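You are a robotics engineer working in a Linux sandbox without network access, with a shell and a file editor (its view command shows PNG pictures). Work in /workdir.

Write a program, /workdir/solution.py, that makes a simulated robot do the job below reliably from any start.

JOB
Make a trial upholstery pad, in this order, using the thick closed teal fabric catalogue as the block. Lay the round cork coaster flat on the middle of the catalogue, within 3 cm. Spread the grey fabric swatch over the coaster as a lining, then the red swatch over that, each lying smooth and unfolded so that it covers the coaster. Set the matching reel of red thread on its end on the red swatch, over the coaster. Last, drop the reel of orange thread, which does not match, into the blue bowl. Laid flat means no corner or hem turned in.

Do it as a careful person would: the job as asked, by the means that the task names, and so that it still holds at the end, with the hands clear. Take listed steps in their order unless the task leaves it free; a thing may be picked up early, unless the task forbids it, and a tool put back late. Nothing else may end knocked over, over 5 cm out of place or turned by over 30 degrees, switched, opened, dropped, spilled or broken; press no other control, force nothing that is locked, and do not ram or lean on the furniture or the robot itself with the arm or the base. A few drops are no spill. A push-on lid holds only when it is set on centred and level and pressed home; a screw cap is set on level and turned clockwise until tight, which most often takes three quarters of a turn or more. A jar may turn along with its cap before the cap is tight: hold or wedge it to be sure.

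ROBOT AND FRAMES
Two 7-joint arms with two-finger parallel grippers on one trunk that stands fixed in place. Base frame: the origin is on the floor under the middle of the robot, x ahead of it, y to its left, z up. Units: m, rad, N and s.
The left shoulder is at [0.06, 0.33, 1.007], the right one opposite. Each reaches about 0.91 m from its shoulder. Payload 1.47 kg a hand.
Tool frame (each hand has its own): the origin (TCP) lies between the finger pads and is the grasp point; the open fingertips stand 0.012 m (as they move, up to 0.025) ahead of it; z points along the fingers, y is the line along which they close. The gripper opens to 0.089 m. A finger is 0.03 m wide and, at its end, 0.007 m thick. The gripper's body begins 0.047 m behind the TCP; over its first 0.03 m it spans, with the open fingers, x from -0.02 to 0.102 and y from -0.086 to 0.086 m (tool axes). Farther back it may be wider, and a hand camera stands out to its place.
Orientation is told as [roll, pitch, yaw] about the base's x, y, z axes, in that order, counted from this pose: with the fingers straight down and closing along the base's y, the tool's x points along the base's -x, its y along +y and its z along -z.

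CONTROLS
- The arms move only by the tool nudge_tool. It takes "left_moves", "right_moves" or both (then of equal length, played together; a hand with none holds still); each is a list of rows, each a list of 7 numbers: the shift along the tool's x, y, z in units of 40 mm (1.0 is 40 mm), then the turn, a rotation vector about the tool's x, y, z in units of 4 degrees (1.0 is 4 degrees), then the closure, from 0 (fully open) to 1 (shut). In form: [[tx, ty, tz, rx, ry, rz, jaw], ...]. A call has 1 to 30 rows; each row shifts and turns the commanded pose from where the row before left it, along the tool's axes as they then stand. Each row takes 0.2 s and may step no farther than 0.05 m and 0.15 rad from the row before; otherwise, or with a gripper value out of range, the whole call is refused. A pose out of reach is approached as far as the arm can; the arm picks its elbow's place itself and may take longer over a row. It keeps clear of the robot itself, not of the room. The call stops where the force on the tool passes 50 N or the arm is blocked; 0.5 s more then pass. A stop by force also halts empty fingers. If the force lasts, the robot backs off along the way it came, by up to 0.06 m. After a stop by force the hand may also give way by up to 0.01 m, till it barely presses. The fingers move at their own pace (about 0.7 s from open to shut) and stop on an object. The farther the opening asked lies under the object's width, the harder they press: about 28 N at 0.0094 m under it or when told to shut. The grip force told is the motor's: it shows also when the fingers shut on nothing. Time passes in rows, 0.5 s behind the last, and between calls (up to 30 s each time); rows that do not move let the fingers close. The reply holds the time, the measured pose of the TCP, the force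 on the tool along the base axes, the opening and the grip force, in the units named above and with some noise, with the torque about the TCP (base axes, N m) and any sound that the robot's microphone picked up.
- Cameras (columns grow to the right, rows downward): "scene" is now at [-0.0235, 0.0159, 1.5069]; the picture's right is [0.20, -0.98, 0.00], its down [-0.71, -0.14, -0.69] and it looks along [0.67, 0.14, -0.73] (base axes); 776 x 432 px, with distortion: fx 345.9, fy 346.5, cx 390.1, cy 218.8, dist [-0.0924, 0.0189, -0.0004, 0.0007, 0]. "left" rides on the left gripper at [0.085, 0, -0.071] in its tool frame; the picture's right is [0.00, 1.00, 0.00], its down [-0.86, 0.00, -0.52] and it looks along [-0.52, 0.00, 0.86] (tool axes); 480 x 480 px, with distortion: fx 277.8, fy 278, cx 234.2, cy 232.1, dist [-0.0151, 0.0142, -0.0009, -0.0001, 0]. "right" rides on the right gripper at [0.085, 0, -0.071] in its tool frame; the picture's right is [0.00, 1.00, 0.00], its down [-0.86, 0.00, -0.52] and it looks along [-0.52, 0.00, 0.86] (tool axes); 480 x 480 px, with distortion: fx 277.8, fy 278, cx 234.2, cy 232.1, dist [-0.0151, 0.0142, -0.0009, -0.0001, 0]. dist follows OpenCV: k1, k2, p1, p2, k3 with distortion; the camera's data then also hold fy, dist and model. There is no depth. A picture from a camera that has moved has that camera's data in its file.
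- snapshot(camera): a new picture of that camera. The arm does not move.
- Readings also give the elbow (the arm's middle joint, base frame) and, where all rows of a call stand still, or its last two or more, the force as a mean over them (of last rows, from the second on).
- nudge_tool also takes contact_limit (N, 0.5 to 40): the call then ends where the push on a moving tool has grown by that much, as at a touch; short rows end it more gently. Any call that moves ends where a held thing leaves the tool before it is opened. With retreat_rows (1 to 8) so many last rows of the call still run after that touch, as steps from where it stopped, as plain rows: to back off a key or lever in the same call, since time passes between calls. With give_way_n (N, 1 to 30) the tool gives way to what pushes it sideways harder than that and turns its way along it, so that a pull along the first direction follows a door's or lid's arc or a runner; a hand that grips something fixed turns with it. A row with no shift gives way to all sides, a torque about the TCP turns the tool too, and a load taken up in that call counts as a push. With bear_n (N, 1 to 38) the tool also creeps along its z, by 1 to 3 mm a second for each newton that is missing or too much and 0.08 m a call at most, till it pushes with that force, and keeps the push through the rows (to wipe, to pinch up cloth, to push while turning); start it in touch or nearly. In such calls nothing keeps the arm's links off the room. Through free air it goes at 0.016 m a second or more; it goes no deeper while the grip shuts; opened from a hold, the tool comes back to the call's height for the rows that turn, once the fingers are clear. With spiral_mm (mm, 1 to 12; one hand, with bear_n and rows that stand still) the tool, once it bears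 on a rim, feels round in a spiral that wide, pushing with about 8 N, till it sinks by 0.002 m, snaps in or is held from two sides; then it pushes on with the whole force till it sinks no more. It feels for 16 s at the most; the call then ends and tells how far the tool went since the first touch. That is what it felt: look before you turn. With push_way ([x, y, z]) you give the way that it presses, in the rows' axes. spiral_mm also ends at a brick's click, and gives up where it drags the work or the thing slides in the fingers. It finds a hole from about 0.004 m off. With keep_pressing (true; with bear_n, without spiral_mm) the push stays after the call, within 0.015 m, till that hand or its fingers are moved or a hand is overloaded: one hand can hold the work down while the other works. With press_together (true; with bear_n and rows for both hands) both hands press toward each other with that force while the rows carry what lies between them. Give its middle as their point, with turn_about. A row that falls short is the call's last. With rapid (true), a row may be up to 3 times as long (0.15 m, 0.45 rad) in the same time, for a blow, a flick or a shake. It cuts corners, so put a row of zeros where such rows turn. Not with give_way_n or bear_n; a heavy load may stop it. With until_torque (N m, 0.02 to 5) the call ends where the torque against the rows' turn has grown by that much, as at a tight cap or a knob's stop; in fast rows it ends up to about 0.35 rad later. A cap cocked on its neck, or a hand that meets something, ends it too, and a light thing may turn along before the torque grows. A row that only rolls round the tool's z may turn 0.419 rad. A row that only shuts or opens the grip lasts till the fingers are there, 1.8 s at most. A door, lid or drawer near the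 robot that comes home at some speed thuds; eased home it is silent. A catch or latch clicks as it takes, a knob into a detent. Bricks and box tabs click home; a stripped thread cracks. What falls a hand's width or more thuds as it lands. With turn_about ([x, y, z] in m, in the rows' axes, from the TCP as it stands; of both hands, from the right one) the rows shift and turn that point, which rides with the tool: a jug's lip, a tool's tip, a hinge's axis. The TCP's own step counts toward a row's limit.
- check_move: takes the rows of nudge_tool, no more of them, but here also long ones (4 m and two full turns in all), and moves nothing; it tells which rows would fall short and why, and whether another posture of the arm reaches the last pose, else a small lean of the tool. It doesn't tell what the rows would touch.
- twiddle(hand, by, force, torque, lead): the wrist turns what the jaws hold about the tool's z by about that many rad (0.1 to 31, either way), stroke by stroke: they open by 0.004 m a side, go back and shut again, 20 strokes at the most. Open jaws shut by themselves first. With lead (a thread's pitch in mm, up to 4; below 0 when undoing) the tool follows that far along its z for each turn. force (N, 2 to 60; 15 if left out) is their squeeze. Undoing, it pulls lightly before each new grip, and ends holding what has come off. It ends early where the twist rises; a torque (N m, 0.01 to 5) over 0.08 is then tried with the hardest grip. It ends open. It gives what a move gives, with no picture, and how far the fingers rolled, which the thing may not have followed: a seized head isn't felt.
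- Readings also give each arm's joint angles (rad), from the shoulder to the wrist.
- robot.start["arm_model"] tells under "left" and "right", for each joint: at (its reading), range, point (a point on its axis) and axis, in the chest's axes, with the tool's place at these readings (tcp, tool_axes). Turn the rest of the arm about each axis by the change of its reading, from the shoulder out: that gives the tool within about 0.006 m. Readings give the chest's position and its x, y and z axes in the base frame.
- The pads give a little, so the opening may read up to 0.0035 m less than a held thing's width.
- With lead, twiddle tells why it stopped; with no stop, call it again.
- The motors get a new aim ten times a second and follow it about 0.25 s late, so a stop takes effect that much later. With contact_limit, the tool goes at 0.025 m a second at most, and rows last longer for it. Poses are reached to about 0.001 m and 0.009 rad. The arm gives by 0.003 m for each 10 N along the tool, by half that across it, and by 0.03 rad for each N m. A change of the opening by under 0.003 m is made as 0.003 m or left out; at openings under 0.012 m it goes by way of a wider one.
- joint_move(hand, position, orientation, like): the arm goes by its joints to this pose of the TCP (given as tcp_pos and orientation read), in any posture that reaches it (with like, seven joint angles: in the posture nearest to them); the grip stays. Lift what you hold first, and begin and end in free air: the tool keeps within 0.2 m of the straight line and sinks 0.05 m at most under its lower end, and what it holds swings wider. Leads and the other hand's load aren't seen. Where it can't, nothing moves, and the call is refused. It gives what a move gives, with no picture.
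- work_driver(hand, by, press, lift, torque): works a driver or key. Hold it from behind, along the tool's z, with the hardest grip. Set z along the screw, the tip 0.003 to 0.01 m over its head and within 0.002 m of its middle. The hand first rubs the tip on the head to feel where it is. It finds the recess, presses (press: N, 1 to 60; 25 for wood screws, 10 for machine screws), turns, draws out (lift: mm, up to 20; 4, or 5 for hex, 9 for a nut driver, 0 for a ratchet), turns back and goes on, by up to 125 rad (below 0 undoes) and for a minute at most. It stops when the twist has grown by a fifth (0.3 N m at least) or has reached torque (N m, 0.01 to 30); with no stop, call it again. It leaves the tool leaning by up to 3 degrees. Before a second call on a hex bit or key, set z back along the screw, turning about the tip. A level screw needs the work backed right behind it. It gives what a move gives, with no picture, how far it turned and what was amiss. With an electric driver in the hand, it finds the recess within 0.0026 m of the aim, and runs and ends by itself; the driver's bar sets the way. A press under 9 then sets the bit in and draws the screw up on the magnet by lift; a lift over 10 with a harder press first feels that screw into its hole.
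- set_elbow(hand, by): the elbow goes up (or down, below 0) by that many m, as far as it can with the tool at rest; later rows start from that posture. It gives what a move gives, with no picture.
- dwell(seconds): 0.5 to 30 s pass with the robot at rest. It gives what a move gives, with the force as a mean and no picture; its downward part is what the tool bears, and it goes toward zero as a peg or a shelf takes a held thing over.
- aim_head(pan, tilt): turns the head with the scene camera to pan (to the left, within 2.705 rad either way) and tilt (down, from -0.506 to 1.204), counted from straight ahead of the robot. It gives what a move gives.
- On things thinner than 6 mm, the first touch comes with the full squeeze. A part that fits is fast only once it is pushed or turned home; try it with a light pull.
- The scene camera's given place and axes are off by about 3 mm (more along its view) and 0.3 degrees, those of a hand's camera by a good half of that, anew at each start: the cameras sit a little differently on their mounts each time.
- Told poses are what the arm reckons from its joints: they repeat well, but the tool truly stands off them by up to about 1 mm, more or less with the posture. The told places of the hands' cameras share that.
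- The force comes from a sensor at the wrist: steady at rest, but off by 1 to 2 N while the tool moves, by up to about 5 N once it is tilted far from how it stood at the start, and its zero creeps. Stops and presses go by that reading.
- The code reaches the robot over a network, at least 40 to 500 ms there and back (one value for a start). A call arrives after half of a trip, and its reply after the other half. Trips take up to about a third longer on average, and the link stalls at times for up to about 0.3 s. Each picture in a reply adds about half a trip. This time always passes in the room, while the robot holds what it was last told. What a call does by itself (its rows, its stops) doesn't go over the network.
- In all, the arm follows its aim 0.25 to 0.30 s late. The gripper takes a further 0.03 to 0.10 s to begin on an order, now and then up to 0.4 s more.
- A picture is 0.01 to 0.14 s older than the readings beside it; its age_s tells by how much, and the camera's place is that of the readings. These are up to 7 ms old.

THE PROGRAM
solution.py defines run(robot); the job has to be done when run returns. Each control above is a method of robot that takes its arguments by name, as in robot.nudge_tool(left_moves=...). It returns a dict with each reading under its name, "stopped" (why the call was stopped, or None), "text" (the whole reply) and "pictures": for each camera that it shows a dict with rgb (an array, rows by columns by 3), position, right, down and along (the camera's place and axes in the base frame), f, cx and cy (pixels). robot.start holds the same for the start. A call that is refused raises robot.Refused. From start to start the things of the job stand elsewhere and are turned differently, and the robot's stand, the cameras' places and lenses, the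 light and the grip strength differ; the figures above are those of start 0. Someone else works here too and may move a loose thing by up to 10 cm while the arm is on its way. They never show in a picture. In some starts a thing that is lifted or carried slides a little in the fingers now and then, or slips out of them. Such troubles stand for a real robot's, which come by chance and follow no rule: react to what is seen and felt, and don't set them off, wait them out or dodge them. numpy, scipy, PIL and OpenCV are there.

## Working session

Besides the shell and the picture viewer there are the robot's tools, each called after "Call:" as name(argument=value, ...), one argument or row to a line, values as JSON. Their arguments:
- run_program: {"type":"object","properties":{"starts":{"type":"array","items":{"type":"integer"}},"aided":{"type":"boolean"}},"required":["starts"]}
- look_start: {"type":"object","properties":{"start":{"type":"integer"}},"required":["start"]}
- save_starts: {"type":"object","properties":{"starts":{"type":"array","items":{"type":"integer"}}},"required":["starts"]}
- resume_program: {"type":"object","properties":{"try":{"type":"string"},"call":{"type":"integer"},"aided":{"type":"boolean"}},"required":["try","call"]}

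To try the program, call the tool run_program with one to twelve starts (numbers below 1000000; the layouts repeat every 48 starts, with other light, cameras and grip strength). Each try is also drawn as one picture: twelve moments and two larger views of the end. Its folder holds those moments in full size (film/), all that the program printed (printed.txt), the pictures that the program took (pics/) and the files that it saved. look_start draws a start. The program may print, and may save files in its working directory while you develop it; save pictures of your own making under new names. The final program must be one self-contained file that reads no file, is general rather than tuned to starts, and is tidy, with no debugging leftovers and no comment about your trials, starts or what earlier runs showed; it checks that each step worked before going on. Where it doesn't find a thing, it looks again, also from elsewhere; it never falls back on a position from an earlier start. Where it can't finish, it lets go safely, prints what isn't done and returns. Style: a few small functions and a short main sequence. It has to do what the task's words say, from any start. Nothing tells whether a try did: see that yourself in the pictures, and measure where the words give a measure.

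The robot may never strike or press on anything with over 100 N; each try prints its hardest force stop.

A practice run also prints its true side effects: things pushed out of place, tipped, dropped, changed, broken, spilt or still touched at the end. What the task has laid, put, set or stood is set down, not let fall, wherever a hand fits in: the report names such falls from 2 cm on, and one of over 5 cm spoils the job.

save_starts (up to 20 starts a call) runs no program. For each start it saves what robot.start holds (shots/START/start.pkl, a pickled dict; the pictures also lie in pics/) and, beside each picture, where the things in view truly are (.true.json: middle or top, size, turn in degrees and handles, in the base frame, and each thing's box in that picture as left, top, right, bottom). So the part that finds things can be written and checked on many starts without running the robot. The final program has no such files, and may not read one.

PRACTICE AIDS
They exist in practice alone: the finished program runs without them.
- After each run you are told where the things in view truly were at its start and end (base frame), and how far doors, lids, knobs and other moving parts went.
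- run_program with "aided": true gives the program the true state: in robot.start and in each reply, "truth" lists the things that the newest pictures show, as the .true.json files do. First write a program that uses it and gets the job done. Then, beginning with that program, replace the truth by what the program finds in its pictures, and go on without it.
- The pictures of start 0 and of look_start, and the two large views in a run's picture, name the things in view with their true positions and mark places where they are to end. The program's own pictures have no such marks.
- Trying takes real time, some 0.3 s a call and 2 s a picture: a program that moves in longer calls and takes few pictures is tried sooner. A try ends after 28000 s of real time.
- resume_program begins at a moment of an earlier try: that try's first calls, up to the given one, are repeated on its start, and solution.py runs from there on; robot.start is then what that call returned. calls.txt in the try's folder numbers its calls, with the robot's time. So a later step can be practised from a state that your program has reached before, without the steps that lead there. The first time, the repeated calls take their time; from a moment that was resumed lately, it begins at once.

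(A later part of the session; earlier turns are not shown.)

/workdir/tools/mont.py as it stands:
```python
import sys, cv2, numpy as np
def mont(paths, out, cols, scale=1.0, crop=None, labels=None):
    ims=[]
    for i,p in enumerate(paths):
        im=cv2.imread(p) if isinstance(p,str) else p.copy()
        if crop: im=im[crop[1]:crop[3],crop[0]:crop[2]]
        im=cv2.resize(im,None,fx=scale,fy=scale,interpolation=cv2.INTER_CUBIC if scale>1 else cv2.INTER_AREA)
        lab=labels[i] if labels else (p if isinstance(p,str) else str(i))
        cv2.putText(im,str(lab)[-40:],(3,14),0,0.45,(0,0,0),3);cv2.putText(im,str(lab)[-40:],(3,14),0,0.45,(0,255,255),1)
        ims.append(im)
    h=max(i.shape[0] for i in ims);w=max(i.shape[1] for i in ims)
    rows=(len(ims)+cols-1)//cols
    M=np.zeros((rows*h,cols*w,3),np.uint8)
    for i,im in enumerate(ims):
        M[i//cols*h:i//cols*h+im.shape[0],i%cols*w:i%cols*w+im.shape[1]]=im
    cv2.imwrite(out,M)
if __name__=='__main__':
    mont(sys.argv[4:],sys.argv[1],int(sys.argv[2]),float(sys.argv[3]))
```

View /workdir/view/m2.jpg

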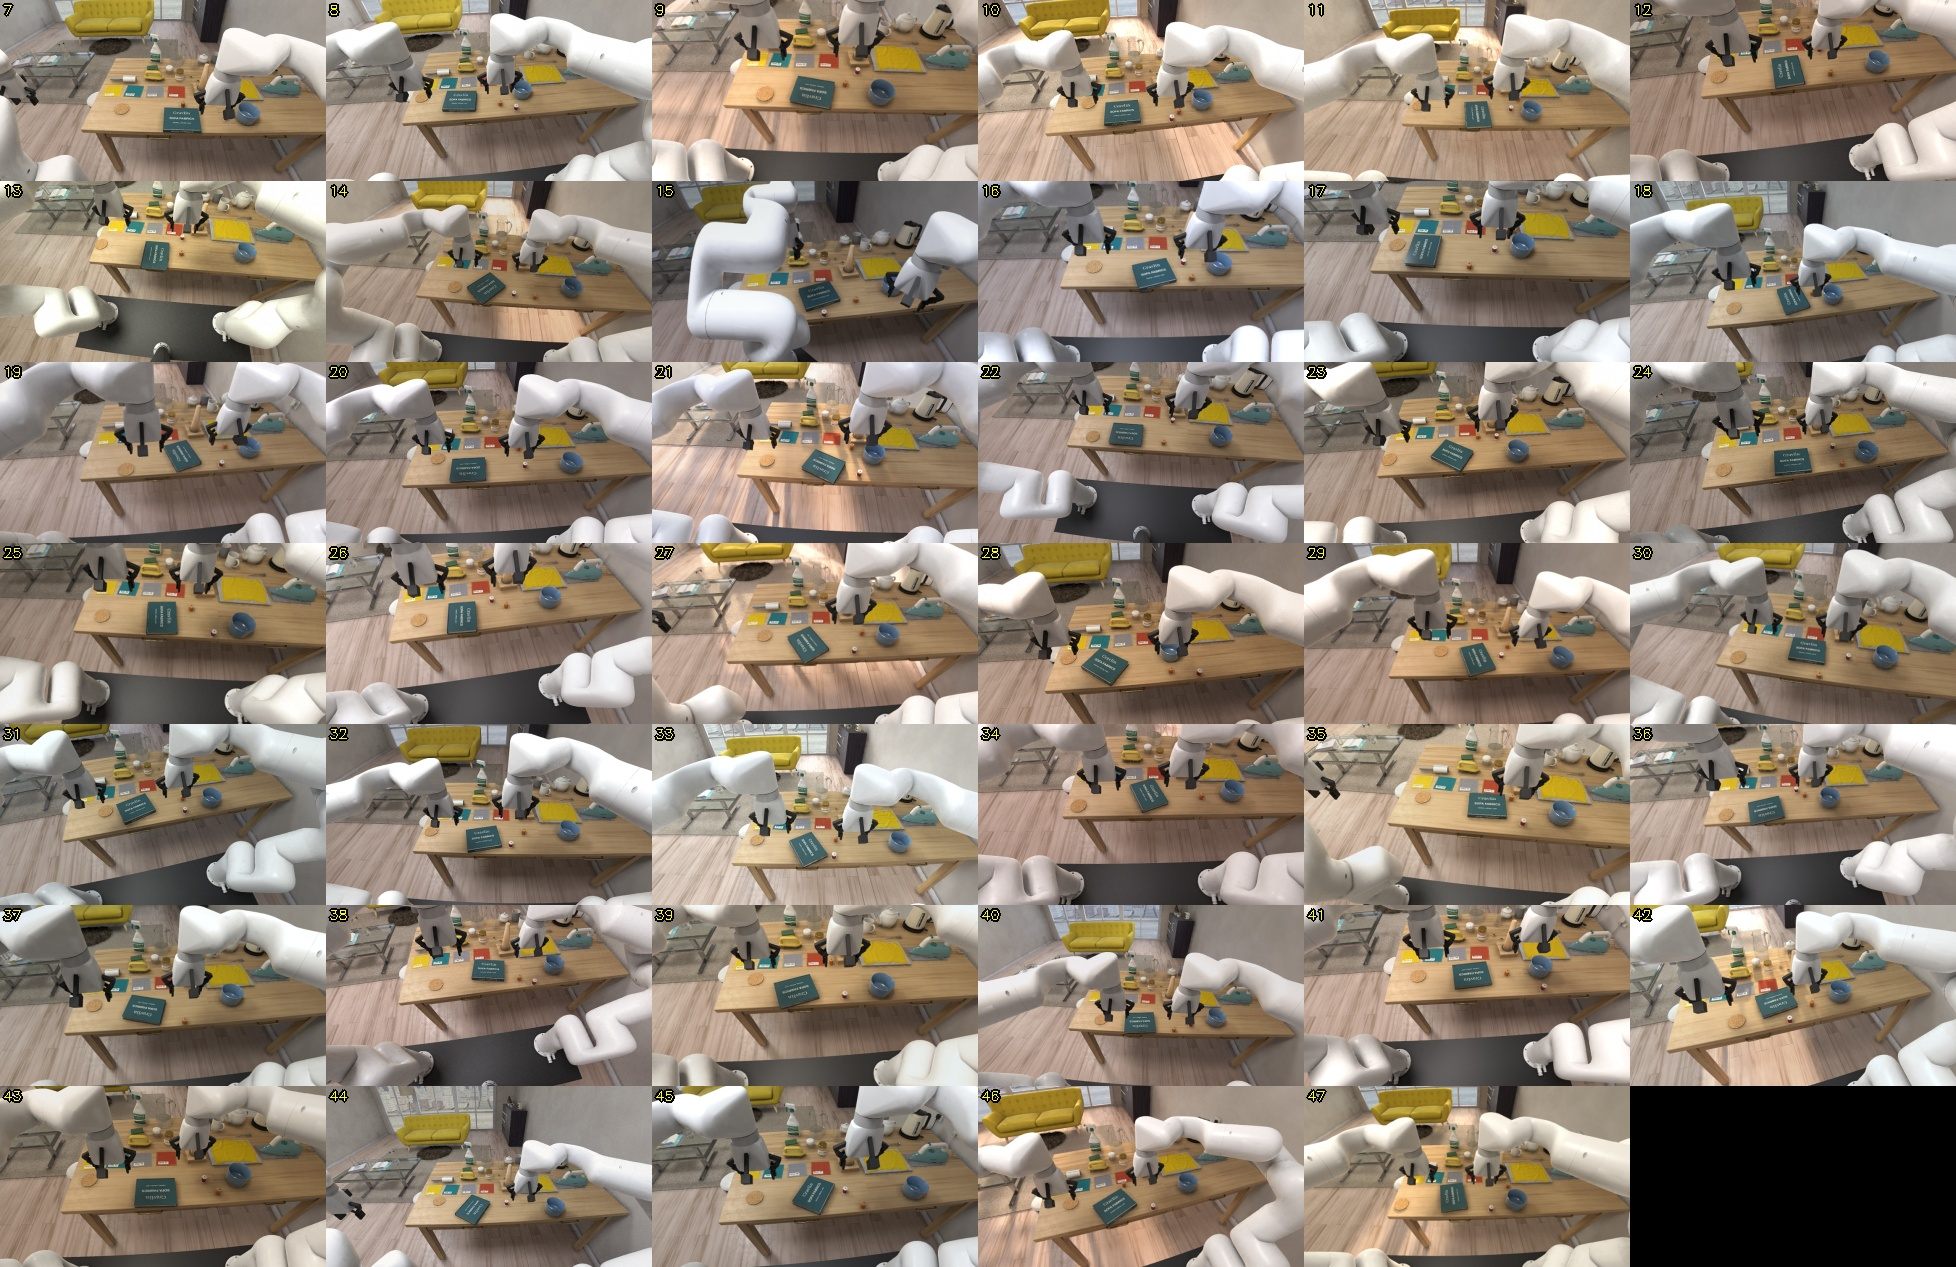

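```bash
cd /workdir; mkdir -p dev; cat > dev/lib.py <<'E'
import numpy as np, cv2, time
from scipy.spatial.transform import Rotation as Rot
np.set_printoptions(precision=4, suppress=True, linewidth=160)
DOWN = np.diag([-1.0, 1.0, -1.0])
UP = np.array([0, 0, 1.0])
OPEN = 0.0888

def rotm(v): return Rot.from_rotvec(v).as_matrix()
def from_rpy(rpy): return Rot.from_euler('xyz', rpy).as_matrix() @ DOWN
def to_rpy(R): return Rot.from_matrix(R @ DOWN).as_euler('xyz')
def aim(az, lean=0.0, spin=0.0):
    """camera side (tool x) toward azimuth az, fingers leaning that way by lean"""
    return rotm([0, 0, az]) @ rotm([0, -lean, 0]) @ rotm([0, 0, np.pi + spin]) @ DOWN
def jaw(w): return float(np.clip(1 - w / OPEN, 0, 1))

class Arm:
    def __init__(s, bot, side):
        s.bot, s.side = bot, side
        s.m = bot.robot.start['arm_model'][side]
        s.chest = np.array(bot.robot.start['chest position'])
        s.shoulder = s.chest + s.m['point'][0]
        s.jaw = 0.0
    @property
    def p(s): return np.array(s.bot.r[s.side + '_tcp_pos'])
    @property
    def R(s): return from_rpy(s.bot.r[s.side + '_orientation'])
    @property
    def q(s): return np.array(s.bot.r[s.side + '_joint angles'])
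    @property
    def width(s): return s.bot.r[s.side + '_width']
    @property
    def force(s): return np.array(s.bot.r[s.side + '_contact_force'])
    def az(s, p): return np.arctan2(p[1] - s.shoulder[1], p[0] - s.shoulder[0])
    def rows(s, way, step=0.04, turn=0.12, start=None):
        p0, R0 = start or (s.p, s.R)
        out = []
        j0 = s.jaw
        for w in way:
            p1, R1 = np.array(w[0], float), w[1]
            j1 = w[2] if len(w) > 2 else j0
            rv = Rot.from_matrix(R0.T @ R1).as_rotvec()
            n = max(1, int(np.ceil(max(np.linalg.norm(p1 - p0) / step, np.linalg.norm(rv) / turn))))
            for i in range(n):
                Ri = R0 @ rotm(rv * i / n)
                out.append([*(Ri.T @ (p1 - p0) / n / 0.04), *(np.degrees(rv / n) / 4), j0 + (j1 - j0) * (i + 1) / n])
            p0, R0, j0 = p1, R1, j1
        return [[float(x) for x in r] for r in out]
    def send(s, rows, **kw):
        for i in range(0, len(rows), 30):
            r = s.bot.call('nudge_tool', **{s.side + '_moves': rows[i:i + 30]}, **kw)
            s.jaw = rows[i:i + 30][-1][6]
            if r['stopped']: break
        return r
    def go(s, p, R=None, step=0.04, turn=0.12, **kw):
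        return s.send(s.rows([(p, s.R if R is None else R)], step, turn), **kw)
    def grip(s, j, n=1, **kw):
        return s.send([[0, 0, 0, 0, 0, 0, float(j)]] * n, **kw)
    def joint(s, p, R, like=None):
        kw = {} if like is None else {'like': [float(x) for x in like]}
        return s.bot.call('joint_move', hand=s.side, position=[float(x) for x in p], orientation=[float(x) for x in to_rpy(R)], **kw)
    def show(s, tag=''):
        r = s.bot.r
        print(f"{tag:14s} t={r['t']:.1f} p={s.p} rpy={np.array(r[s.side+'_orientation'])} F={s.force} w={s.width} g={r[s.side+'_gripper_force']} stop={r['stopped']}")

class Bot:
    def __init__(s, robot):
        s.robot = robot
        s.r = dict(robot.start)
        s.left, s.right = Arm(s, 'left'), Arm(s, 'right')
    def call(s, name, **kw):
        r = getattr(s.robot, name)(**kw)
        s.r.update(r)
        return r
    def snap(s, cam):
        r = s.call('snapshot', camera=cam)
        return r['pictures'][cam]
    def truth(s, name):
        return [t for t in s.r['truth'] if t['name'] == name and 'centre' in t]
E
cat > dev/e1.py <<'E'
def run(robot):
    b = Bot(robot); L = b.left
    print(type(robot.start['truth']), str(robot.start['truth'])[:300])
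    c = np.array([0.641, 0.383, 0.753])
    R = aim(0)
    p = np.array([0.5, 0.33, 0.95])
    r = L.go(L.p, aim(np.radians(-90))); L.show('turn'); print(r['text']); print(r.keys(), list(r['pictures']))
    L.go(p, R); L.show('above'); print(L.q)
    b.snap('left'); print(b.r['text'])
    for w in [0.0888, 0.08, 0.06, 0.04, 0.02, 0.0]:
        L.go([0.5, 0.33, 0.785], R); L.show('pre')
        L.grip(jaw(w)); 
        r = L.go([0.5, 0.33, 0.755], R, step=0.002, contact_limit=3); L.show('touch %.3f' % w)
        b.call('dwell', seconds=0.5); L.show('  dwell')
    print(r['text'])
    L.go([0.5, 0.33, 0.80], R); L.grip(0)
    for d in [0.027]:
        g = c + [-(d + 0.015), 0, 0]
        L.go([g[0], g[1], 0.80], R); L.show('over')
        L.go([g[0], g[1], 0.775], R); L.show('over')
        b.snap('left')
        L.go([g[0], g[1], 0.755], R, step=0.002, contact_limit=3); L.show('touch')
        L.go(L.p + [0, 0, 0.002], R); L.show('up')
        b.snap('left')
        for w in [0.084, 0.081, 0.078]:
            L.grip(jaw(w), 2); L.show('grip %.3f' % w)
        b.snap('left')
        L.go(L.p + [0, 0, 0.06], R, step=0.01); L.show('lift')
        b.snap('left'); print(b.truth('coaster'))
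        b.call('dwell', seconds=10); L.show('dwell')
        b.snap('left'); print(b.truth('coaster'))
        b.snap('scene')
E
cat dev/lib.py dev/e1.py > solution.py
```

```text
(no output)
```

Call:
run_program(
  starts=[0],
  aided=true,
)

```text
start 0: the program ran to its end; ended at 65 s after 44 calls; force stops 0; side effects: none; picture: runs/005_start0/film.png
truly, at the start (base frame, m): coaster middle [0.641, 0.383, 0.753], turned 28.0 degrees; fabric catalogue middle [0.589, 0.103, 0.764], turned -160.0 degrees; fabric swatch middle [0.796, 0.089, 0.751], its own corners [[0.729, 0.153, 0.751], [0.733, 0.024, 0.751], [0.862, 0.026, 0.751], [0.858, 0.155, 0.751]], 100% lying open; coaster top [0.641, 0.383, 0.756], turned 28.0 degrees; fabric swatch middle [0.796, -0.071, 0.751], its own corners [[0.734, -0.002, 0.752], [0.728, -0.132, 0.751], [0.857, -0.139, 0.751], [0.863, -0.009, 0.751]], 100% lying open; thread spool middle [0.696, -0.119, 0.771], turned 113.0 degrees; thread spool middle [0.68, -0.194, 0.771], turned -163.0 degrees; slop bowl middle [0.54, -0.319, 0.793], turned -142.0 degrees; fabric catalogue cover middle [0.591, 0.1, 0.776], turned to -0.0 degrees (shut 0.0, open 178.0)
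truly, at the end (base frame, m): coaster middle [0.644, 0.383, 0.753], turned 29.0 degrees; fabric catalogue middle [0.589, 0.103, 0.764], turned -160.0 degrees; fabric swatch middle [0.796, 0.089, 0.751], its own corners [[0.729, 0.153, 0.751], [0.733, 0.024, 0.751], [0.862, 0.026, 0.751], [0.858, 0.155, 0.751]], 100% lying open; coaster top [0.644, 0.383, 0.756], turned 29.0 degrees; fabric swatch middle [0.796, -0.071, 0.751], its own corners [[0.734, -0.002, 0.752], [0.728, -0.132, 0.751], [0.857, -0.139, 0.751], [0.863, -0.009, 0.751]], 100% lying open; thread spool middle [0.696, -0.119, 0.771], turned 113.0 degrees; thread spool middle [0.68, -0.194, 0.771], turned -163.0 degrees; slop bowl middle [0.54, -0.319, 0.793], turned -142.0 degrees; fabric swatch middle [0.796, 0.409, 0.751], its own corners [[0.728, 0.472, 0.751], [0.734, 0.343, 0.751], [0.863, 0.347, 0.751], [0.857, 0.476, 0.751]], 100% lying open; fabric swatch middle [0.796, 0.249, 0.751], its own corners [[0.736, 0.32, 0.751], [0.726, 0.191, 0.751], [0.855, 0.179, 0.751], [0.865, 0.308, 0.752]], 100% lying open; fabric catalogue cover middle [0.591, 0.1, 0.776], turned to -0.0 degrees (shut 0.0, open 178.0); lint roller middle [0.912, 0.353, 0.776], turned -90.0 degrees; sticky lint roll middle [0.912, 0.3, 0.776], turned to -0.0 degrees (shut 0.0, open 360.0); sewing drawer middle [0.67, 0.047, 0.637], slid to 0.0 (shut 0.0, open 0.32); scrubbing brush middle [0.94, 0.103, 0.792], turned -94.0 degrees
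truly, parts that move: fabric catalogue cover turns from 0 (shut) to 178 (open) degrees: -0 at the start, -0 to -0 on the way, -0 at the end; sticky lint roll turns from 0 (shut) to 360 (open) degrees: -0 at the start, -0 to -0 on the way, -0 at the end; sewing drawer slides from 0 (shut) to 320 (open) mm: 0 at the start, 0 to 0 on the way, 0 at the end
2 -3.142] F=[0.  0.2 0.1] w=0.0 g=22.9 stop=None
t: 39.8
left_tcp_pos: [0.5004, 0.3298, 0.7744]
left_orientation: [0.004, 0.002, -3.142]
left_contact_force: [0.3, 0.2, 0.1]
left_ft_torque: [-0.01, 0.01, -0.01]
left_width: 0.0
left_gripper_force: 22.8
left_joint angles: [0.665, 0.321, -0.644, 2.347, 0.368, 0.564, -0.269]
left_elbow: [0.183, 0.273, 1.2718]
right_tcp_pos: [0.3787, -0.1004, 1.1428]
right_orientation: [0.0, 0.0, -0.002]
right_contact_force: [0.2, -0.2, 0.1]
right_ft_torque: [0.03, 0.04, 0.0]
right_width: 0.0888
right_gripper_force: 0.0
right_joint angles: [0.833, -0.262, -0.171, 1.805, -0.044, 1.595, -2.473]
right_elbow: [0.0491, -0.355, 1.3028]
left joints allow a turn about the tool's z of: [2.967, -3.84]
chest position: [0.0001, -0.0001, 1.0071]
chest axes: [[1.0, 0.0, 0.0], [0.0, 1.0, 0.0], [0.0, 0.0, 1.0]]
head pan, tilt: [0.201, 0.812]
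stopped in row 7 (left hand): the force on the tool changed by as much as was asked; the commanded pose now lies on the row's line, as far along as the tool got
over           t=44.5 p=[0.5992 0.3829 0.7996] rpy=[ 0.004 -0.003  3.14 ] F=[-0.1 -0.1 -0.3] w=0.0888 g=0.1 stop=None
over           t=45.4 p=[0.5991 0.3835 0.7747] rpy=[ 0.001  0.    -3.142] F=[ 0.  -0.1 -0.5] w=0.0888 g=0.1 stop=None
touch          t=47.8 p=[0.5999 0.383  0.7624] rpy=[0.    0.    3.142] F=[ 0.2 -0.2  0.3] w=0.0888 g=0.3 stop=stopped in row 9 (left hand): the force on the tool changed by as much as was asked; the commanded pose now lies on the row's line, as far along as the tool got
up             t=48.6 p=[0.599  0.3829 0.7645] rpy=[0.    0.    3.142] F=[0.  0.  0.1] w=0.0888 g=0.1 stop=None
grip 0.084     t=50.0 p=[0.599  0.3829 0.7645] rpy=[0.002 0.    3.142] F=[0.2 0.  0.1] w=0.0837 g=0.1 stop=None
grip 0.081     t=51.0 p=[0.599  0.3835 0.7654] rpy=[ 0.     0.    -3.142] F=[-0.9  0.   2.6] w=0.0809 g=0.2 stop=None
grip 0.078     t=52.2 p=[0.5993 0.3832 0.7661] rpy=[ 0.     0.    -3.142] F=[-1.  -0.3  3.9] w=0.0787 g=2.1 stop=None
lift           t=54.4 p=[0.5993 0.3831 0.8248] rpy=[ 0.     0.002 -3.142] F=[ 0.3 -0.2 -0.4] w=0.0781 g=0.0 stop=None
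[{'name': 'coaster', 'centre': [0.644, 0.383, 0.753], 'size': [0.1, 0.1, 0.006], 'yaw': 29.0, 'tilt': 0, 'foot_top_z': [0.75, 0.756]}]
dwell          t=65.1 p=[0.5991 0.3832 0.8244] rpy=[ 0.     0.    -3.142] F=[ 0.2 -0.3 -0.2] w=0.0781 g=0.1 stop=None
[{'name': 'coaster', 'centre': [0.644, 0.383, 0.753], 'size': [0.1, 0.1, 0.006], 'yaw': 29.0, 'tilt': 0, 'foot_top_z': [0.75, 0.756]}]
```

```bash
cd /workdir; ls runs/005_start0 runs/005_start0/pics; grep -v -E '^(right_|left_|chest|head|t:)' runs/005_start0/printed.txt | cut -c1-200 | head -50; cat runs/005_start0/calls.txt | head -5; python3 tools/mont.py view/m.jpg 3 1 runs/005_start0/pics/0*[1-9]_left.png
```

```text
runs/005_start0:
calls.txt
film
film.png
pics
printed.txt
solution.py

runs/005_start0/pics:
000_left.json
000_left.png
000_right.json
000_right.png
000_scene.json
000_scene.png
004_left.json
004_left.png
039_left.json
039_left.png
043_left.json
043_left.png
047_left.json
047_left.png
050_left.json
050_left.png
053_left.json
053_left.png
054_scene.json
054_scene.png
<class 'list'> [{'name': 'coaster', 'centre': [0.641, 0.383, 0.753], 'size': [0.1, 0.1, 0.006], 'yaw': 28.0, 'tilt': 0, 'foot_top_z': [0.75, 0.756]}, {'name': 'fabric catalogue', 'centre': [0.589, 0.1
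turn           t=3.4 p=[0.413  0.2092 1.0926] rpy=[ 0.    -0.002  1.576] F=[-0.1 -0.2  0. ] w=0.0888 g=0.1 stop=None
left joints allow a turn about the tool's z of: [2.967, -4.363]
dict_keys(['stopped', 'text', 't', 'left_tcp_pos', 'left_orientation', 'left_contact_force', 'left_ft_torque', 'left_width', 'left_gripper_force', 'left_joint angles', 'left_elbow', 'right_tcp_pos', '
above          t=6.8 p=[0.5004 0.33   0.9489] rpy=[ 0.002 -0.002  3.136] F=[ 0.2  0.1 -0.1] w=0.0888 g=0.1 stop=None
[ 0.754 -0.101 -0.735  2.178 -0.077  1.042  0.054]
taken
pre            t=8.8 p=[0.4998 0.3295 0.7849] rpy=[-0.002 -0.002 -3.138] F=[ 0.2 -0.1 -0.2] w=0.0888 g=0.0 stop=None
touch 0.089    t=13.0 p=[0.4998 0.3289 0.7624] rpy=[ 0.    -0.002 -3.138] F=[ 0.   0.  -0.1] w=0.0888 g=0.1 stop=stopped in row 14 (left hand): the force on the tool changed by as much as was asked; t
  dwell        t=14.1 p=[0.4998 0.329  0.7624] rpy=[ 0.    -0.002 -3.138] F=[ 0.1 -0.1  0.1] w=0.0888 g=0.2 stop=None
pre            t=14.9 p=[0.4998 0.3304 0.7842] rpy=[0.    0.003 3.14 ] F=[-0.1  0.2 -0.1] w=0.0888 g=0.1 stop=None
touch 0.080    t=19.0 p=[0.4999 0.3304 0.7658] rpy=[0.    0.003 3.14 ] F=[-0.2  0.2  0.4] w=0.0801 g=0.1 stop=stopped in row 12 (left hand): the force on the tool changed by as much as was asked; the 
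  dwell        t=20.1 p=[0.4998 0.3303 0.7658] rpy=[0.    0.003 3.14 ] F=[-0.2  0.1  0.1] w=0.0801 g=0.1 stop=None
pre            t=20.9 p=[0.5005 0.3302 0.7857] rpy=[0.002 0.    3.141] F=[ 0.1 -0.1 -0.1] w=0.0801 g=0.0 stop=None
touch 0.060    t=24.6 p=[0.5006 0.3296 0.7714] rpy=[0.002 0.    3.141] F=[ 0.3 -0.1  0.1] w=0.0599 g=0.0 stop=stopped in row 9 (left hand): the force on the tool changed by as much as was asked; the c
  dwell        t=25.6 p=[0.5006 0.3296 0.7714] rpy=[0.002 0.    3.141] F=[ 0.3 -0.1  0.2] w=0.0599 g=0.0 stop=None
pre            t=26.5 p=[0.4988 0.3302 0.7838] rpy=[ 0.002 -0.002 -3.141] F=[ 0.1 -0.4 -0.1] w=0.0599 g=0.0 stop=None
touch 0.040    t=29.6 p=[0.5005 0.3306 0.7743] rpy=[ 0.002 -0.002 -3.141] F=[0.1 0.  0.4] w=0.04 g=0.1 stop=stopped in row 7 (left hand): the force on the tool changed by as much as was asked; the com
  dwell        t=30.6 p=[0.5005 0.3306 0.7743] rpy=[ 0.002  0.    -3.141] F=[0.1 0.  0.3] w=0.04 g=0.0 stop=None
pre            t=31.4 p=[0.4992 0.3299 0.7846] rpy=[-0.005  0.     3.142] F=[ 0.4 -0.1 -0.2] w=0.04 g=0.1 stop=None
touch 0.020    t=34.6 p=[0.4994 0.3301 0.7754] rpy=[-0.005  0.     3.142] F=[-0.2  0.   0.4] w=0.0199 g=0.1 stop=stopped in row 7 (left hand): the force on the tool changed by as much as was asked; th
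  dwell        t=35.7 p=[0.4993 0.3301 0.7754] rpy=[-0.006  0.    -3.141] F=[0.  0.1 0.3] w=0.0199 g=0.0 stop=None
pre            t=36.5 p=[0.4999 0.3299 0.7847] rpy=[ 0.004  0.002 -3.142] F=[-0.1 -0.2  0.2] w=0.0199 g=0.0 stop=None
touch 0.000    t=39.8 p=[0.5004 0.3298 0.7744] rpy=[ 0.004  0.002 -3.142] F=[0.3 0.2 0.1] w=0.0 g=22.8 stop=stopped in row 7 (left hand): the force on the tool changed by as much as was asked; the com
  dwell        t=40.9 p=[0.5002 0.3298 0.7744] rpy=[ 0.004  0.002 -3.142] F=[0.  0.2 0.1] w=0.0 g=22.9 stop=None
left joints allow a turn about the tool's z of: [2.967, -3.84]
stopped in row 7 (left hand): the force on the tool changed by as much as was asked; the commanded pose now lies on the row's line, as far along as the tool got
over           t=44.5 p=[0.5992 0.3829 0.7996] rpy=[ 0.004 -0.003  3.14 ] F=[-0.1 -0.1 -0.3] w=0.0888 g=0.1 stop=None
over           t=45.4 p=[0.5991 0.3835 0.7747] rpy=[ 0.001  0.    -3.142] F=[ 0.  -0.1 -0.5] w=0.0888 g=0.1 stop=None
touch          t=47.8 p=[0.5999 0.383  0.7624] rpy=[0.    0.    3.142] F=[ 0.2 -0.2  0.3] w=0.0888 g=0.3 stop=stopped in row 9 (left hand): the force on the tool changed by as much as was asked; the c
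up             t=48.6 p=[0.599  0.3829 0.7645] rpy=[0.    0.    3.142] F=[0.  0.  0.1] w=0.0888 g=0.1 stop=None
grip 0.084     t=50.0 p=[0.599  0.3829 0.7645] rpy=[0.002 0.    3.142] F=[0.2 0.  0.1] w=0.0837 g=0.1 stop=None
grip 0.081     t=51.0 p=[0.599  0.3835 0.7654] rpy=[ 0.     0.    -3.142] F=[-0.9  0.   2.6] w=0.0809 g=0.2 stop=None
grip 0.078     t=52.2 p=[0.5993 0.3832 0.7661] rpy=[ 0.     0.    -3.142] F=[-1.  -0.3  3.9] w=0.0787 g=2.1 stop=None
lift           t=54.4 p=[0.5993 0.3831 0.8248] rpy=[ 0.     0.002 -3.142] F=[ 0.3 -0.2 -0.4] w=0.0781 g=0.0 stop=None
[{'name': 'coaster', 'centre': [0.644, 0.383, 0.753], 'size': [0.1, 0.1, 0.006], 'yaw': 29.0, 'tilt': 0, 'foot_top_z': [0.75, 0.756]}]
dwell          t=65.1 p=[0.5991 0.3832 0.8244] rpy=[ 0.     0.    -3.142] F=[ 0.2 -0.3 -0.2] w=0.0781 g=0.1 stop=None
[{'name': 'coaster', 'centre': [0.644, 0.383, 0.753], 'size': [0.1, 0.1, 0.006], 'yaw': 29.0, 'tilt': 0, 'foot_top_z': [0.75, 0.756]}]
1 3.4 s nudge_tool
2 6.8 s nudge_tool
3 6.9 s snapshot
4 8.8 s nudge_tool
5 9.6 s nudge_tool
```

View /workdir/view/m.jpg

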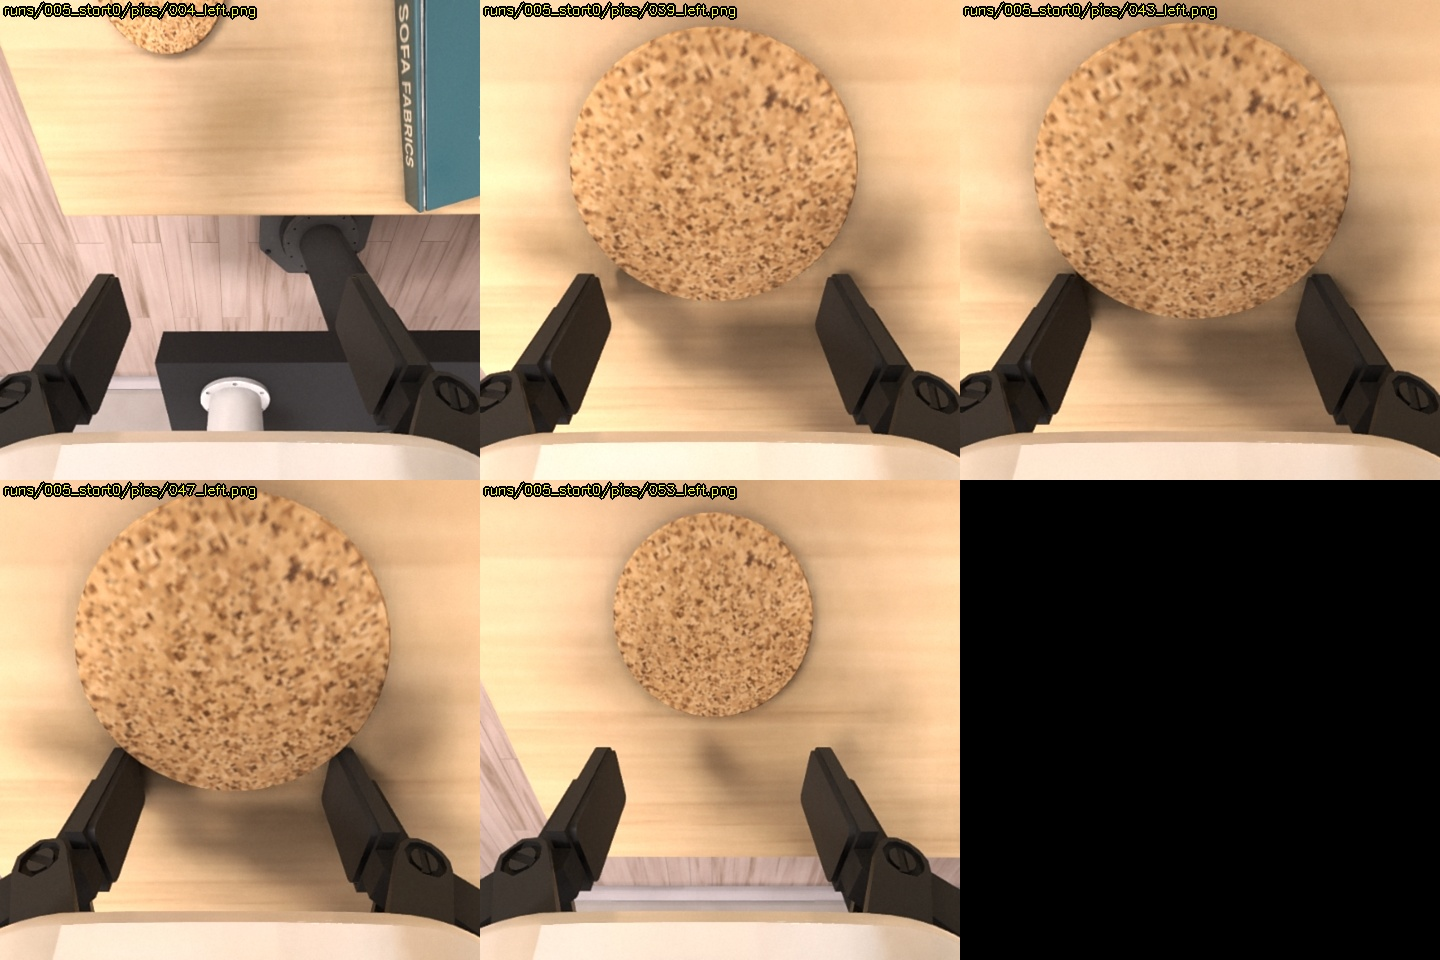

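```bash
cd /workdir; cat > dev/e2.py <<'E'
def run(robot):
    b = Bot(robot); L = b.left
    R = aim(0)
    L.go(L.p, aim(np.radians(-90)))
    c = np.array([0.641, 0.383, 0.753])
    L.go([c[0]-0.06, c[1], 0.85], R)
    for seq, h in [([0.085], 0.002), ([0.082], 0.003), ([0.0], 0.004), ([0.085, 0.082, 0.079], 0.004)]:
        b.snap('left'); c = np.array(b.truth('coaster')[0]['centre']); print('coaster', c)
        L.grip(0)
        L.go([c[0] - 0.048, c[1], 0.7624 + h], R, step=0.02); L.show('down')
        L.go([c[0] - 0.034, c[1], 0.7624 + h], R, step=0.003); L.show('slid')
        for w in seq:
            L.grip(jaw(w), 2); L.show('grip %.3f' % w)
        b.snap('left'); print(b.truth('coaster'))
        p = L.p
        L.go(L.p + [0, 0, 0.04], R, step=0.01); L.show('lift')
        b.snap('left'); print(b.truth('coaster'))
        b.call('dwell', seconds=5); L.show('dwell')
        L.go(p, R, step=0.01)
        L.grip(0)
        L.go([c[0]-0.06, c[1], 0.85], R)
E
cat dev/lib.py dev/e2.py > solution.py
```

```text
(no output)
```

Call:
run_program(
  starts=[0],
  aided=true,
)

```text
start 0: the program ran to its end; ended at 78 s after 52 calls; force stops 0; side effects: none; picture: runs/006_start0/film.png
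truly, at the start (base frame, m): coaster middle [0.641, 0.383, 0.753], turned 28.0 degrees; fabric catalogue middle [0.589, 0.103, 0.764], turned -160.0 degrees; fabric swatch middle [0.796, 0.089, 0.751], its own corners [[0.729, 0.153, 0.751], [0.733, 0.024, 0.751], [0.862, 0.026, 0.751], [0.858, 0.155, 0.751]], 100% lying open; coaster top [0.641, 0.383, 0.756], turned 28.0 degrees; fabric swatch middle [0.796, -0.071, 0.751], its own corners [[0.734, -0.002, 0.752], [0.728, -0.132, 0.751], [0.857, -0.139, 0.751], [0.863, -0.009, 0.751]], 100% lying open; thread spool middle [0.696, -0.119, 0.771], turned 113.0 degrees; thread spool middle [0.68, -0.194, 0.771], turned -163.0 degrees; slop bowl middle [0.54, -0.319, 0.793], turned -142.0 degrees; fabric catalogue cover middle [0.591, 0.1, 0.776], turned to -0.0 degrees (shut 0.0, open 178.0)
truly, at the end (base frame, m): coaster middle [0.674, 0.378, 0.753], turned 37.0 degrees; fabric catalogue middle [0.589, 0.103, 0.764], turned -160.0 degrees; fabric swatch middle [0.796, 0.089, 0.751], its own corners [[0.729, 0.153, 0.751], [0.733, 0.024, 0.751], [0.862, 0.026, 0.751], [0.858, 0.155, 0.751]], 100% lying open; coaster top [0.674, 0.378, 0.756], turned 37.0 degrees; fabric swatch middle [0.796, -0.071, 0.751], its own corners [[0.734, -0.002, 0.752], [0.728, -0.132, 0.751], [0.857, -0.139, 0.751], [0.863, -0.009, 0.751]], 100% lying open; thread spool middle [0.696, -0.119, 0.771], turned 113.0 degrees; thread spool middle [0.68, -0.194, 0.771], turned -163.0 degrees; slop bowl middle [0.54, -0.319, 0.793], turned -142.0 degrees; fabric swatch middle [0.796, 0.409, 0.751], its own corners [[0.728, 0.472, 0.751], [0.734, 0.343, 0.751], [0.863, 0.347, 0.751], [0.857, 0.476, 0.751]], 100% lying open; fabric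 swatch middle [0.796, 0.249, 0.751], its own corners [[0.736, 0.32, 0.751], [0.726, 0.191, 0.751], [0.855, 0.179, 0.751], [0.865, 0.308, 0.752]], 100% lying open; fabric catalogue cover middle [0.591, 0.1, 0.776], turned to -0.0 degrees (shut 0.0, open 178.0); lint roller middle [0.912, 0.353, 0.776], turned -90.0 degrees; sticky lint roll middle [0.912, 0.3, 0.776], turned to -0.0 degrees (shut 0.0, open 360.0); sewing drawer middle [0.67, 0.047, 0.637], slid to 0.0 (shut 0.0, open 0.32); scrubbing brush middle [0.94, 0.103, 0.792], turned -94.0 degrees
truly, parts that move: fabric catalogue cover turns from 0 (shut) to 178 (open) degrees: -0 at the start, -0 to -0 on the way, -0 at the end; sticky lint roll turns from 0 (shut) to 360 (open) degrees: -0 at the start, -0 to -0 on the way, -0 at the end; sewing drawer slides from 0 (shut) to 320 (open) mm: 0 at the start, 0 to 0 on the way, 0 at the end
67, 0.382, 0.753], 'size': [0.1, 0.1, 0.006], 'yaw': 39.0, 'tilt': 0, 'foot_top_z': [0.75, 0.756]}]
dwell          t=36.5 p=[0.6152 0.3806 0.8056] rpy=[ 0.    -0.002  3.142] F=[ 0.1  0.4 -0.2] w=0.082 g=0.0 stop=None
coaster [0.667 0.382 0.753]
down           t=43.0 p=[0.619  0.3824 0.7665] rpy=[ 0.     0.    -3.142] F=[ 0.3  0.1 -0.2] w=0.0888 g=0.0 stop=None
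slid           t=44.6 p=[0.633  0.3822 0.7669] rpy=[0.    0.002 3.142] F=[0.1 0.  0.7] w=0.0893 g=0.3 stop=None
grip 0.000     t=47.3 p=[0.6373 0.3829 0.7805] rpy=[ 0.     0.009 -3.137] F=[0.2 0.1 0. ] w=0.0 g=22.9 stop=stopped in row 1 (left hand): the held thing left the tool; the commanded pose is now the measured one
[{'name': 'coaster', 'centre': [0.671, 0.38, 0.753], 'size': [0.1, 0.1, 0.006], 'yaw': 38.0, 'tilt': 0, 'foot_top_z': [0.75, 0.756]}]
lift           t=48.2 p=[0.6381 0.383  0.7921] rpy=[ 0.     0.009 -3.137] F=[ 0.1 -0.3 -0.1] w=0.0 g=23.0 stop=stopped in row 2 (left hand): the held thing left the tool; the commanded pose is now the measured one
[{'name': 'coaster', 'centre': [0.671, 0.38, 0.753], 'size': [0.1, 0.1, 0.006], 'yaw': 38.0, 'tilt': 0, 'foot_top_z': [0.75, 0.756]}]
dwell          t=53.9 p=[0.6382 0.3831 0.7919] rpy=[ 0.     0.009 -3.137] F=[ 0.2 -0.1 -0.2] w=0.0 g=22.6 stop=None
coaster [0.671 0.381 0.753]
down           t=60.0 p=[0.6233 0.3818 0.7661] rpy=[-0.004 -0.005 -3.14 ] F=[ 0.  -0.1  0.3] w=0.0885 g=0.0 stop=None
slid           t=61.6 p=[0.6361 0.3802 0.7665] rpy=[ 0.004  0.003 -3.138] F=[ 0.1  0.3 -0.2] w=0.0885 g=0.2 stop=None
grip 0.085     t=63.6 p=[0.6371 0.3806 0.7688] rpy=[ 0.005  0.003 -3.135] F=[0.1 0.7 1.6] w=0.0857 g=0.3 stop=stopped in row 2 (left hand): the held thing left the tool; the commanded pose is now the measured one
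grip 0.082     t=64.6 p=[0.6381 0.3801 0.7711] rpy=[ 0.002  0.009 -3.136] F=[-1.4  0.1  5.5] w=0.0809 g=2.3 stop=None
grip 0.079     t=65.8 p=[0.6385 0.3806 0.7722] rpy=[ 0.003  0.007 -3.136] F=[-0.6  0.4  6.4] w=0.0781 g=2.4 stop=None
[{'name': 'coaster', 'centre': [0.674, 0.379, 0.753], 'size': [0.1, 0.1, 0.006], 'yaw': 37.0, 'tilt': 0, 'foot_top_z': [0.75, 0.756]}]
lift           t=67.6 p=[0.6379 0.3801 0.8084] rpy=[-0.005 -0.005 -3.136] F=[0.5 0.3 0.1] w=0.0801 g=0.2 stop=None
[{'name': 'coaster', 'centre': [0.674, 0.379, 0.753], 'size': [0.1, 0.1, 0.006], 'yaw': 37.0, 'tilt': 0, 'foot_top_z': [0.75, 0.756]}]
dwell          t=73.3 p=[0.6379 0.3801 0.8085] rpy=[-0.003 -0.007 -3.136] F=[ 0.3 -0.1  0.1] w=0.0801 g=0.2 stop=None
```

```bash
cd /workdir; cut -c1-150 runs/006_start0/printed.txt | head -22;  python3 tools/mont.py view/m.jpg 4 0.7 $(ls runs/006_start0/pics/*_left.png | tail -n +2)
```

```text
coaster [0.641 0.383 0.753]
down           t=9.4 p=[0.5932 0.3833 0.765 ] rpy=[-0.002 -0.005  3.14 ] F=[0.1 0.  0.1] w=0.0888 g=0.0 stop=None
slid           t=11.0 p=[0.607  0.3826 0.7643] rpy=[-0.003  0.003  3.14 ] F=[-0.2  0.1 -0.2] w=0.0888 g=0.1 stop=None
grip 0.085     t=12.1 p=[0.607  0.3826 0.7643] rpy=[-0.003  0.003  3.14 ] F=[-0.3  0.1 -0.2] w=0.0848 g=0.0 stop=None
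[{'name': 'coaster', 'centre': [0.648, 0.383, 0.753], 'size': [0.1, 0.1, 0.006], 'yaw': 30.0, 'tilt': 0, 'foot_top_z': [0.75, 0.756]}]
lift           t=13.8 p=[0.6068 0.3831 0.8044] rpy=[ 0.    -0.002 -3.135] F=[-0.1  0.1 -0.1] w=0.0848 g=0.0 stop=None
[{'name': 'coaster', 'centre': [0.648, 0.383, 0.753], 'size': [0.1, 0.1, 0.006], 'yaw': 30.0, 'tilt': 0, 'foot_top_z': [0.75, 0.756]}]
dwell          t=19.6 p=[0.6068 0.3826 0.8042] rpy=[ 0.    -0.004 -3.135] F=[ 0.1  0.1 -0.1] w=0.0848 g=0.1 stop=None
coaster [0.65  0.381 0.753]
down           t=26.2 p=[0.6021 0.3809 0.7652] rpy=[ 0.002 -0.004  3.138] F=[0.1 0.2 0.1] w=0.0888 g=0.0 stop=None
slid           t=27.8 p=[0.6155 0.3809 0.7658] rpy=[0.    0.005 3.14 ] F=[-0.2  0.  -0.2] w=0.0888 g=0.1 stop=None
grip 0.082     t=29.1 p=[0.6154 0.3802 0.7659] rpy=[0.    0.005 3.14 ] F=[ 0.  -0.1 -0.1] w=0.082 g=0.0 stop=None
[{'name': 'coaster', 'centre': [0.667, 0.382, 0.753], 'size': [0.1, 0.1, 0.006], 'yaw': 39.0, 'tilt': 0, 'foot_top_z': [0.75, 0.756]}]
lift           t=30.8 p=[0.6152 0.3802 0.806 ] rpy=[0.002 0.    3.14 ] F=[-0.1  0.2 -0.1] w=0.082 g=0.1 stop=None
[{'name': 'coaster', 'centre': [0.667, 0.382, 0.753], 'size': [0.1, 0.1, 0.006], 'yaw': 39.0, 'tilt': 0, 'foot_top_z': [0.75, 0.756]}]
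dwell          t=36.5 p=[0.6152 0.3806 0.8056] rpy=[ 0.    -0.002  3.142] F=[ 0.1  0.4 -0.2] w=0.082 g=0.0 stop=None
coaster [0.667 0.382 0.753]
down           t=43.0 p=[0.619  0.3824 0.7665] rpy=[ 0.     0.    -3.142] F=[ 0.3  0.1 -0.2] w=0.0888 g=0.0 stop=None
slid           t=44.6 p=[0.633  0.3822 0.7669] rpy=[0.    0.002 3.142] F=[0.1 0.  0.7] w=0.0893 g=0.3 stop=None
grip 0.000     t=47.3 p=[0.6373 0.3829 0.7805] rpy=[ 0.     0.009 -3.137] F=[0.2 0.1 0. ] w=0.0 g=22.9 stop=stopped in row 1 (left hand): the held thi
[{'name': 'coaster', 'centre': [0.671, 0.38, 0.753], 'size': [0.1, 0.1, 0.006], 'yaw': 38.0, 'tilt': 0, 'foot_top_z': [0.75, 0.756]}]
lift           t=48.2 p=[0.6381 0.383  0.7921] rpy=[ 0.     0.009 -3.137] F=[ 0.1 -0.3 -0.1] w=0.0 g=23.0 stop=stopped in row 2 (left hand): the held 
```

View /workdir/view/m.jpg

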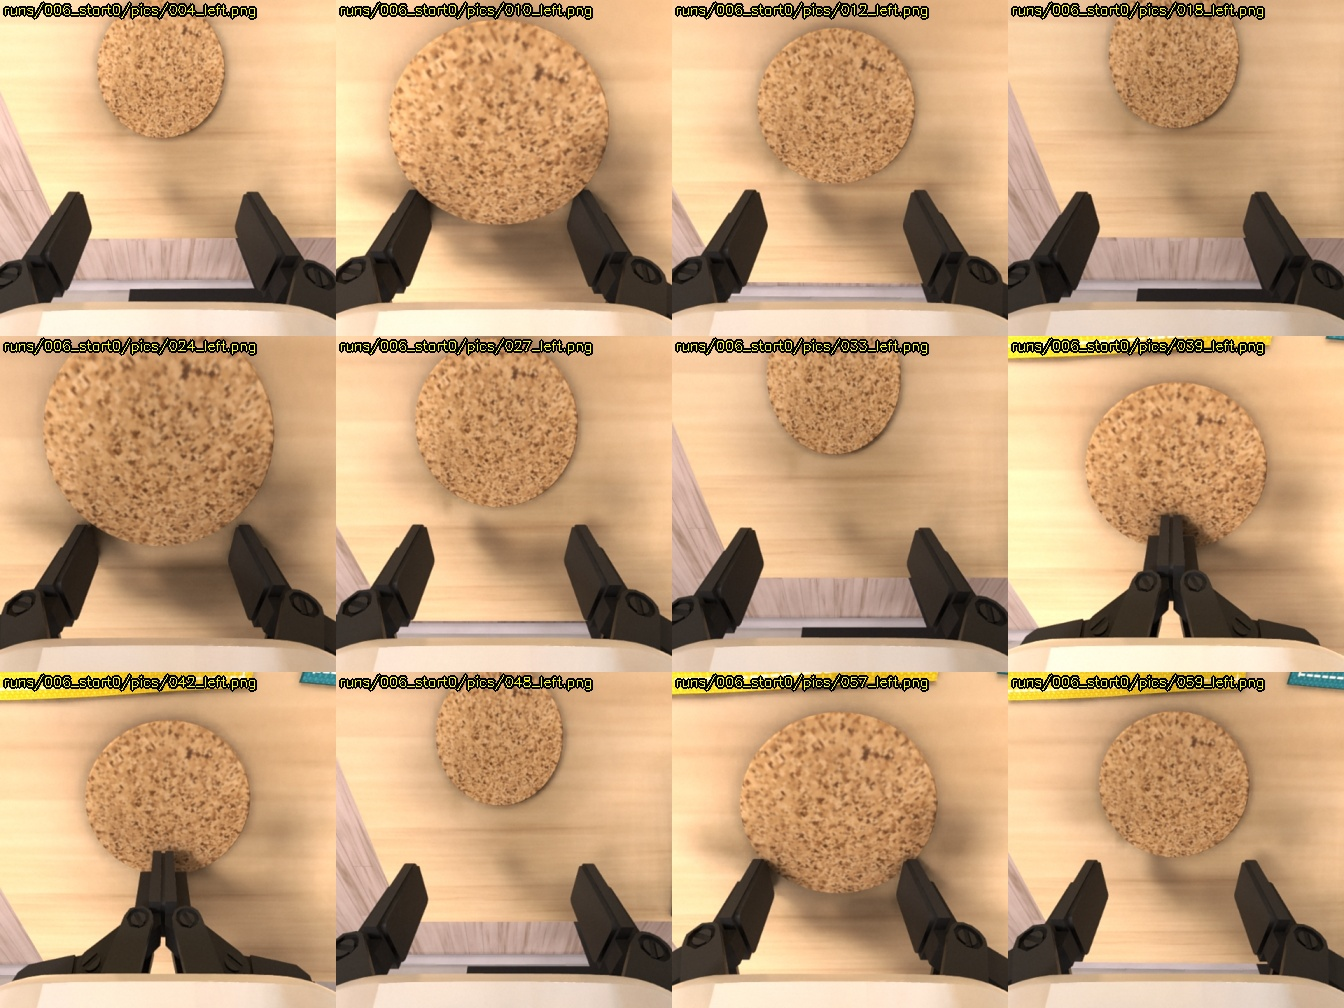

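```bash
cd /workdir; cat >> dev/lib.py <<'E'

CAM = np.array([0.085, 0, -0.071])
def cam_pose(target, az, elev, dist):
    """tool pose whose camera looks at target from dist, looking toward azimuth az, elev below the horizon"""
    lean = np.pi / 2 - elev + np.radians(31.2)
    R = aim(az, lean)
    d = np.array([np.cos(az) * np.cos(elev), np.sin(az) * np.cos(elev), -np.sin(elev)])
    return np.array(target) - d * dist - R @ CAM, R
def tip_ext(w): return float(np.interp(w, [0, .02, .04, .06, .08, .0888], [.0244, .0254, .0243, .0214, .0158, .0124]))
def tcp_for_tip(point, R, w):
    """TCP so that the lowest fingertip edge's middle is at point"""
    sx = -0.015 * np.sign(R[2, 0]) if abs(R[2, 0]) > 0.02 else 0
    return np.array(point) - R @ [sx, 0, tip_ext(w)]
def swatches(b):
    return [t for t in b.r['truth'] if t['name'] == 'fabric swatch']
def pr_sw(b, near):
    s = swatches(b)
    if not s: print('  none'); return
    t = min(s, key=lambda t: np.linalg.norm(np.array(t['centre'][:2]) - near[:2]))
    print('   SW', t['centre'], t['own_corners'], 'top', t['top_z'], 'open', t['lies_open'])
    return t
E
cat > dev/e3.py <<'E'
def run(robot):
    b = Bot(robot); L = b.left; Rr = b.right
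    L.go(L.p, aim(np.radians(-90)))
    R = aim(0)
    L.go([0.5, 0.33, 0.85], R); L.grip(jaw(0.03))
    L.go([0.5, 0.33, 0.78], R)
    L.go([0.5, 0.33, 0.77], R, step=0.002, contact_limit=3); L.show('touch')
    for f in [5, 10]:
        L.send([[0, 0, 0, 0, 0, 0, L.jaw]] * 3, bear_n=f); L.show('bear')
        L.send([[0.05, 0, 0, 0, 0, 0, L.jaw]] * 6, bear_n=f, keep_pressing=True); L.show('drag')
    L.go([0.5, 0.33, 0.9], R)
    Rr.go(Rr.p, aim(np.radians(90)))
    p, Rc = cam_pose([0.70, 0.09, 0.80], np.radians(55), np.radians(35), 0.36)
    Rr.go(p, Rc); Rr.show('cam')
    c = np.array([0.796, 0.089, 0.751])
    R = aim(0, np.radians(22))
    w = 0.035
    L.grip(jaw(w))
    L.go(tcp_for_tip(c + [0, 0, 0.10], R, w), R); L.show('above')
    b.snap('left')
    L.go(tcp_for_tip(c + [0, 0, 0.01], R, w), R); L.show('above')
    L.go(tcp_for_tip(c + [0, 0, -0.01], R, w), R, step=0.002, contact_limit=3); L.show('touch')
    down = [float(x) for x in R.T @ [0, 0, -1]]
    L.send([[0, 0, 0, 0, 0, 0, jaw(w)]] * 3 + [[0, 0, 0, 0, 0, 0, 1.0]] * 4, bear_n=4, push_way=down); L.show('pinch')
    b.snap('left'); pr_sw(b, L.p); b.snap('right')
    L.go(L.p + [0, 0, 0.04], R, step=0.01); L.show('lift')
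    b.snap('left'); pr_sw(b, L.p); b.snap('right')
    L.go(L.p + [0, 0, 0.08], R, step=0.01); L.show('lift')
    b.snap('left'); pr_sw(b, L.p); b.snap('right')
    g = np.array([0.59, 0.10, 0.778])
    L.go(tcp_for_tip(g + [0, 0, 0.09], R, 0), R, step=0.02); L.show('over')
    b.snap('right'); pr_sw(b, L.p)
    L.go(tcp_for_tip(g + [0, 0, 0.004], R, 0), R, step=0.006); L.show('down')
    b.snap('left'); pr_sw(b, L.p); b.snap('right')
    L.grip(jaw(0.04), 2); 
    L.go(L.p + [0, 0, 0.1], R, step=0.02); L.show('lift')
    b.snap('left'); pr_sw(b, L.p); b.snap('right')
E
cat dev/lib.py dev/e3.py > solution.py
```

```text
(no output)
```

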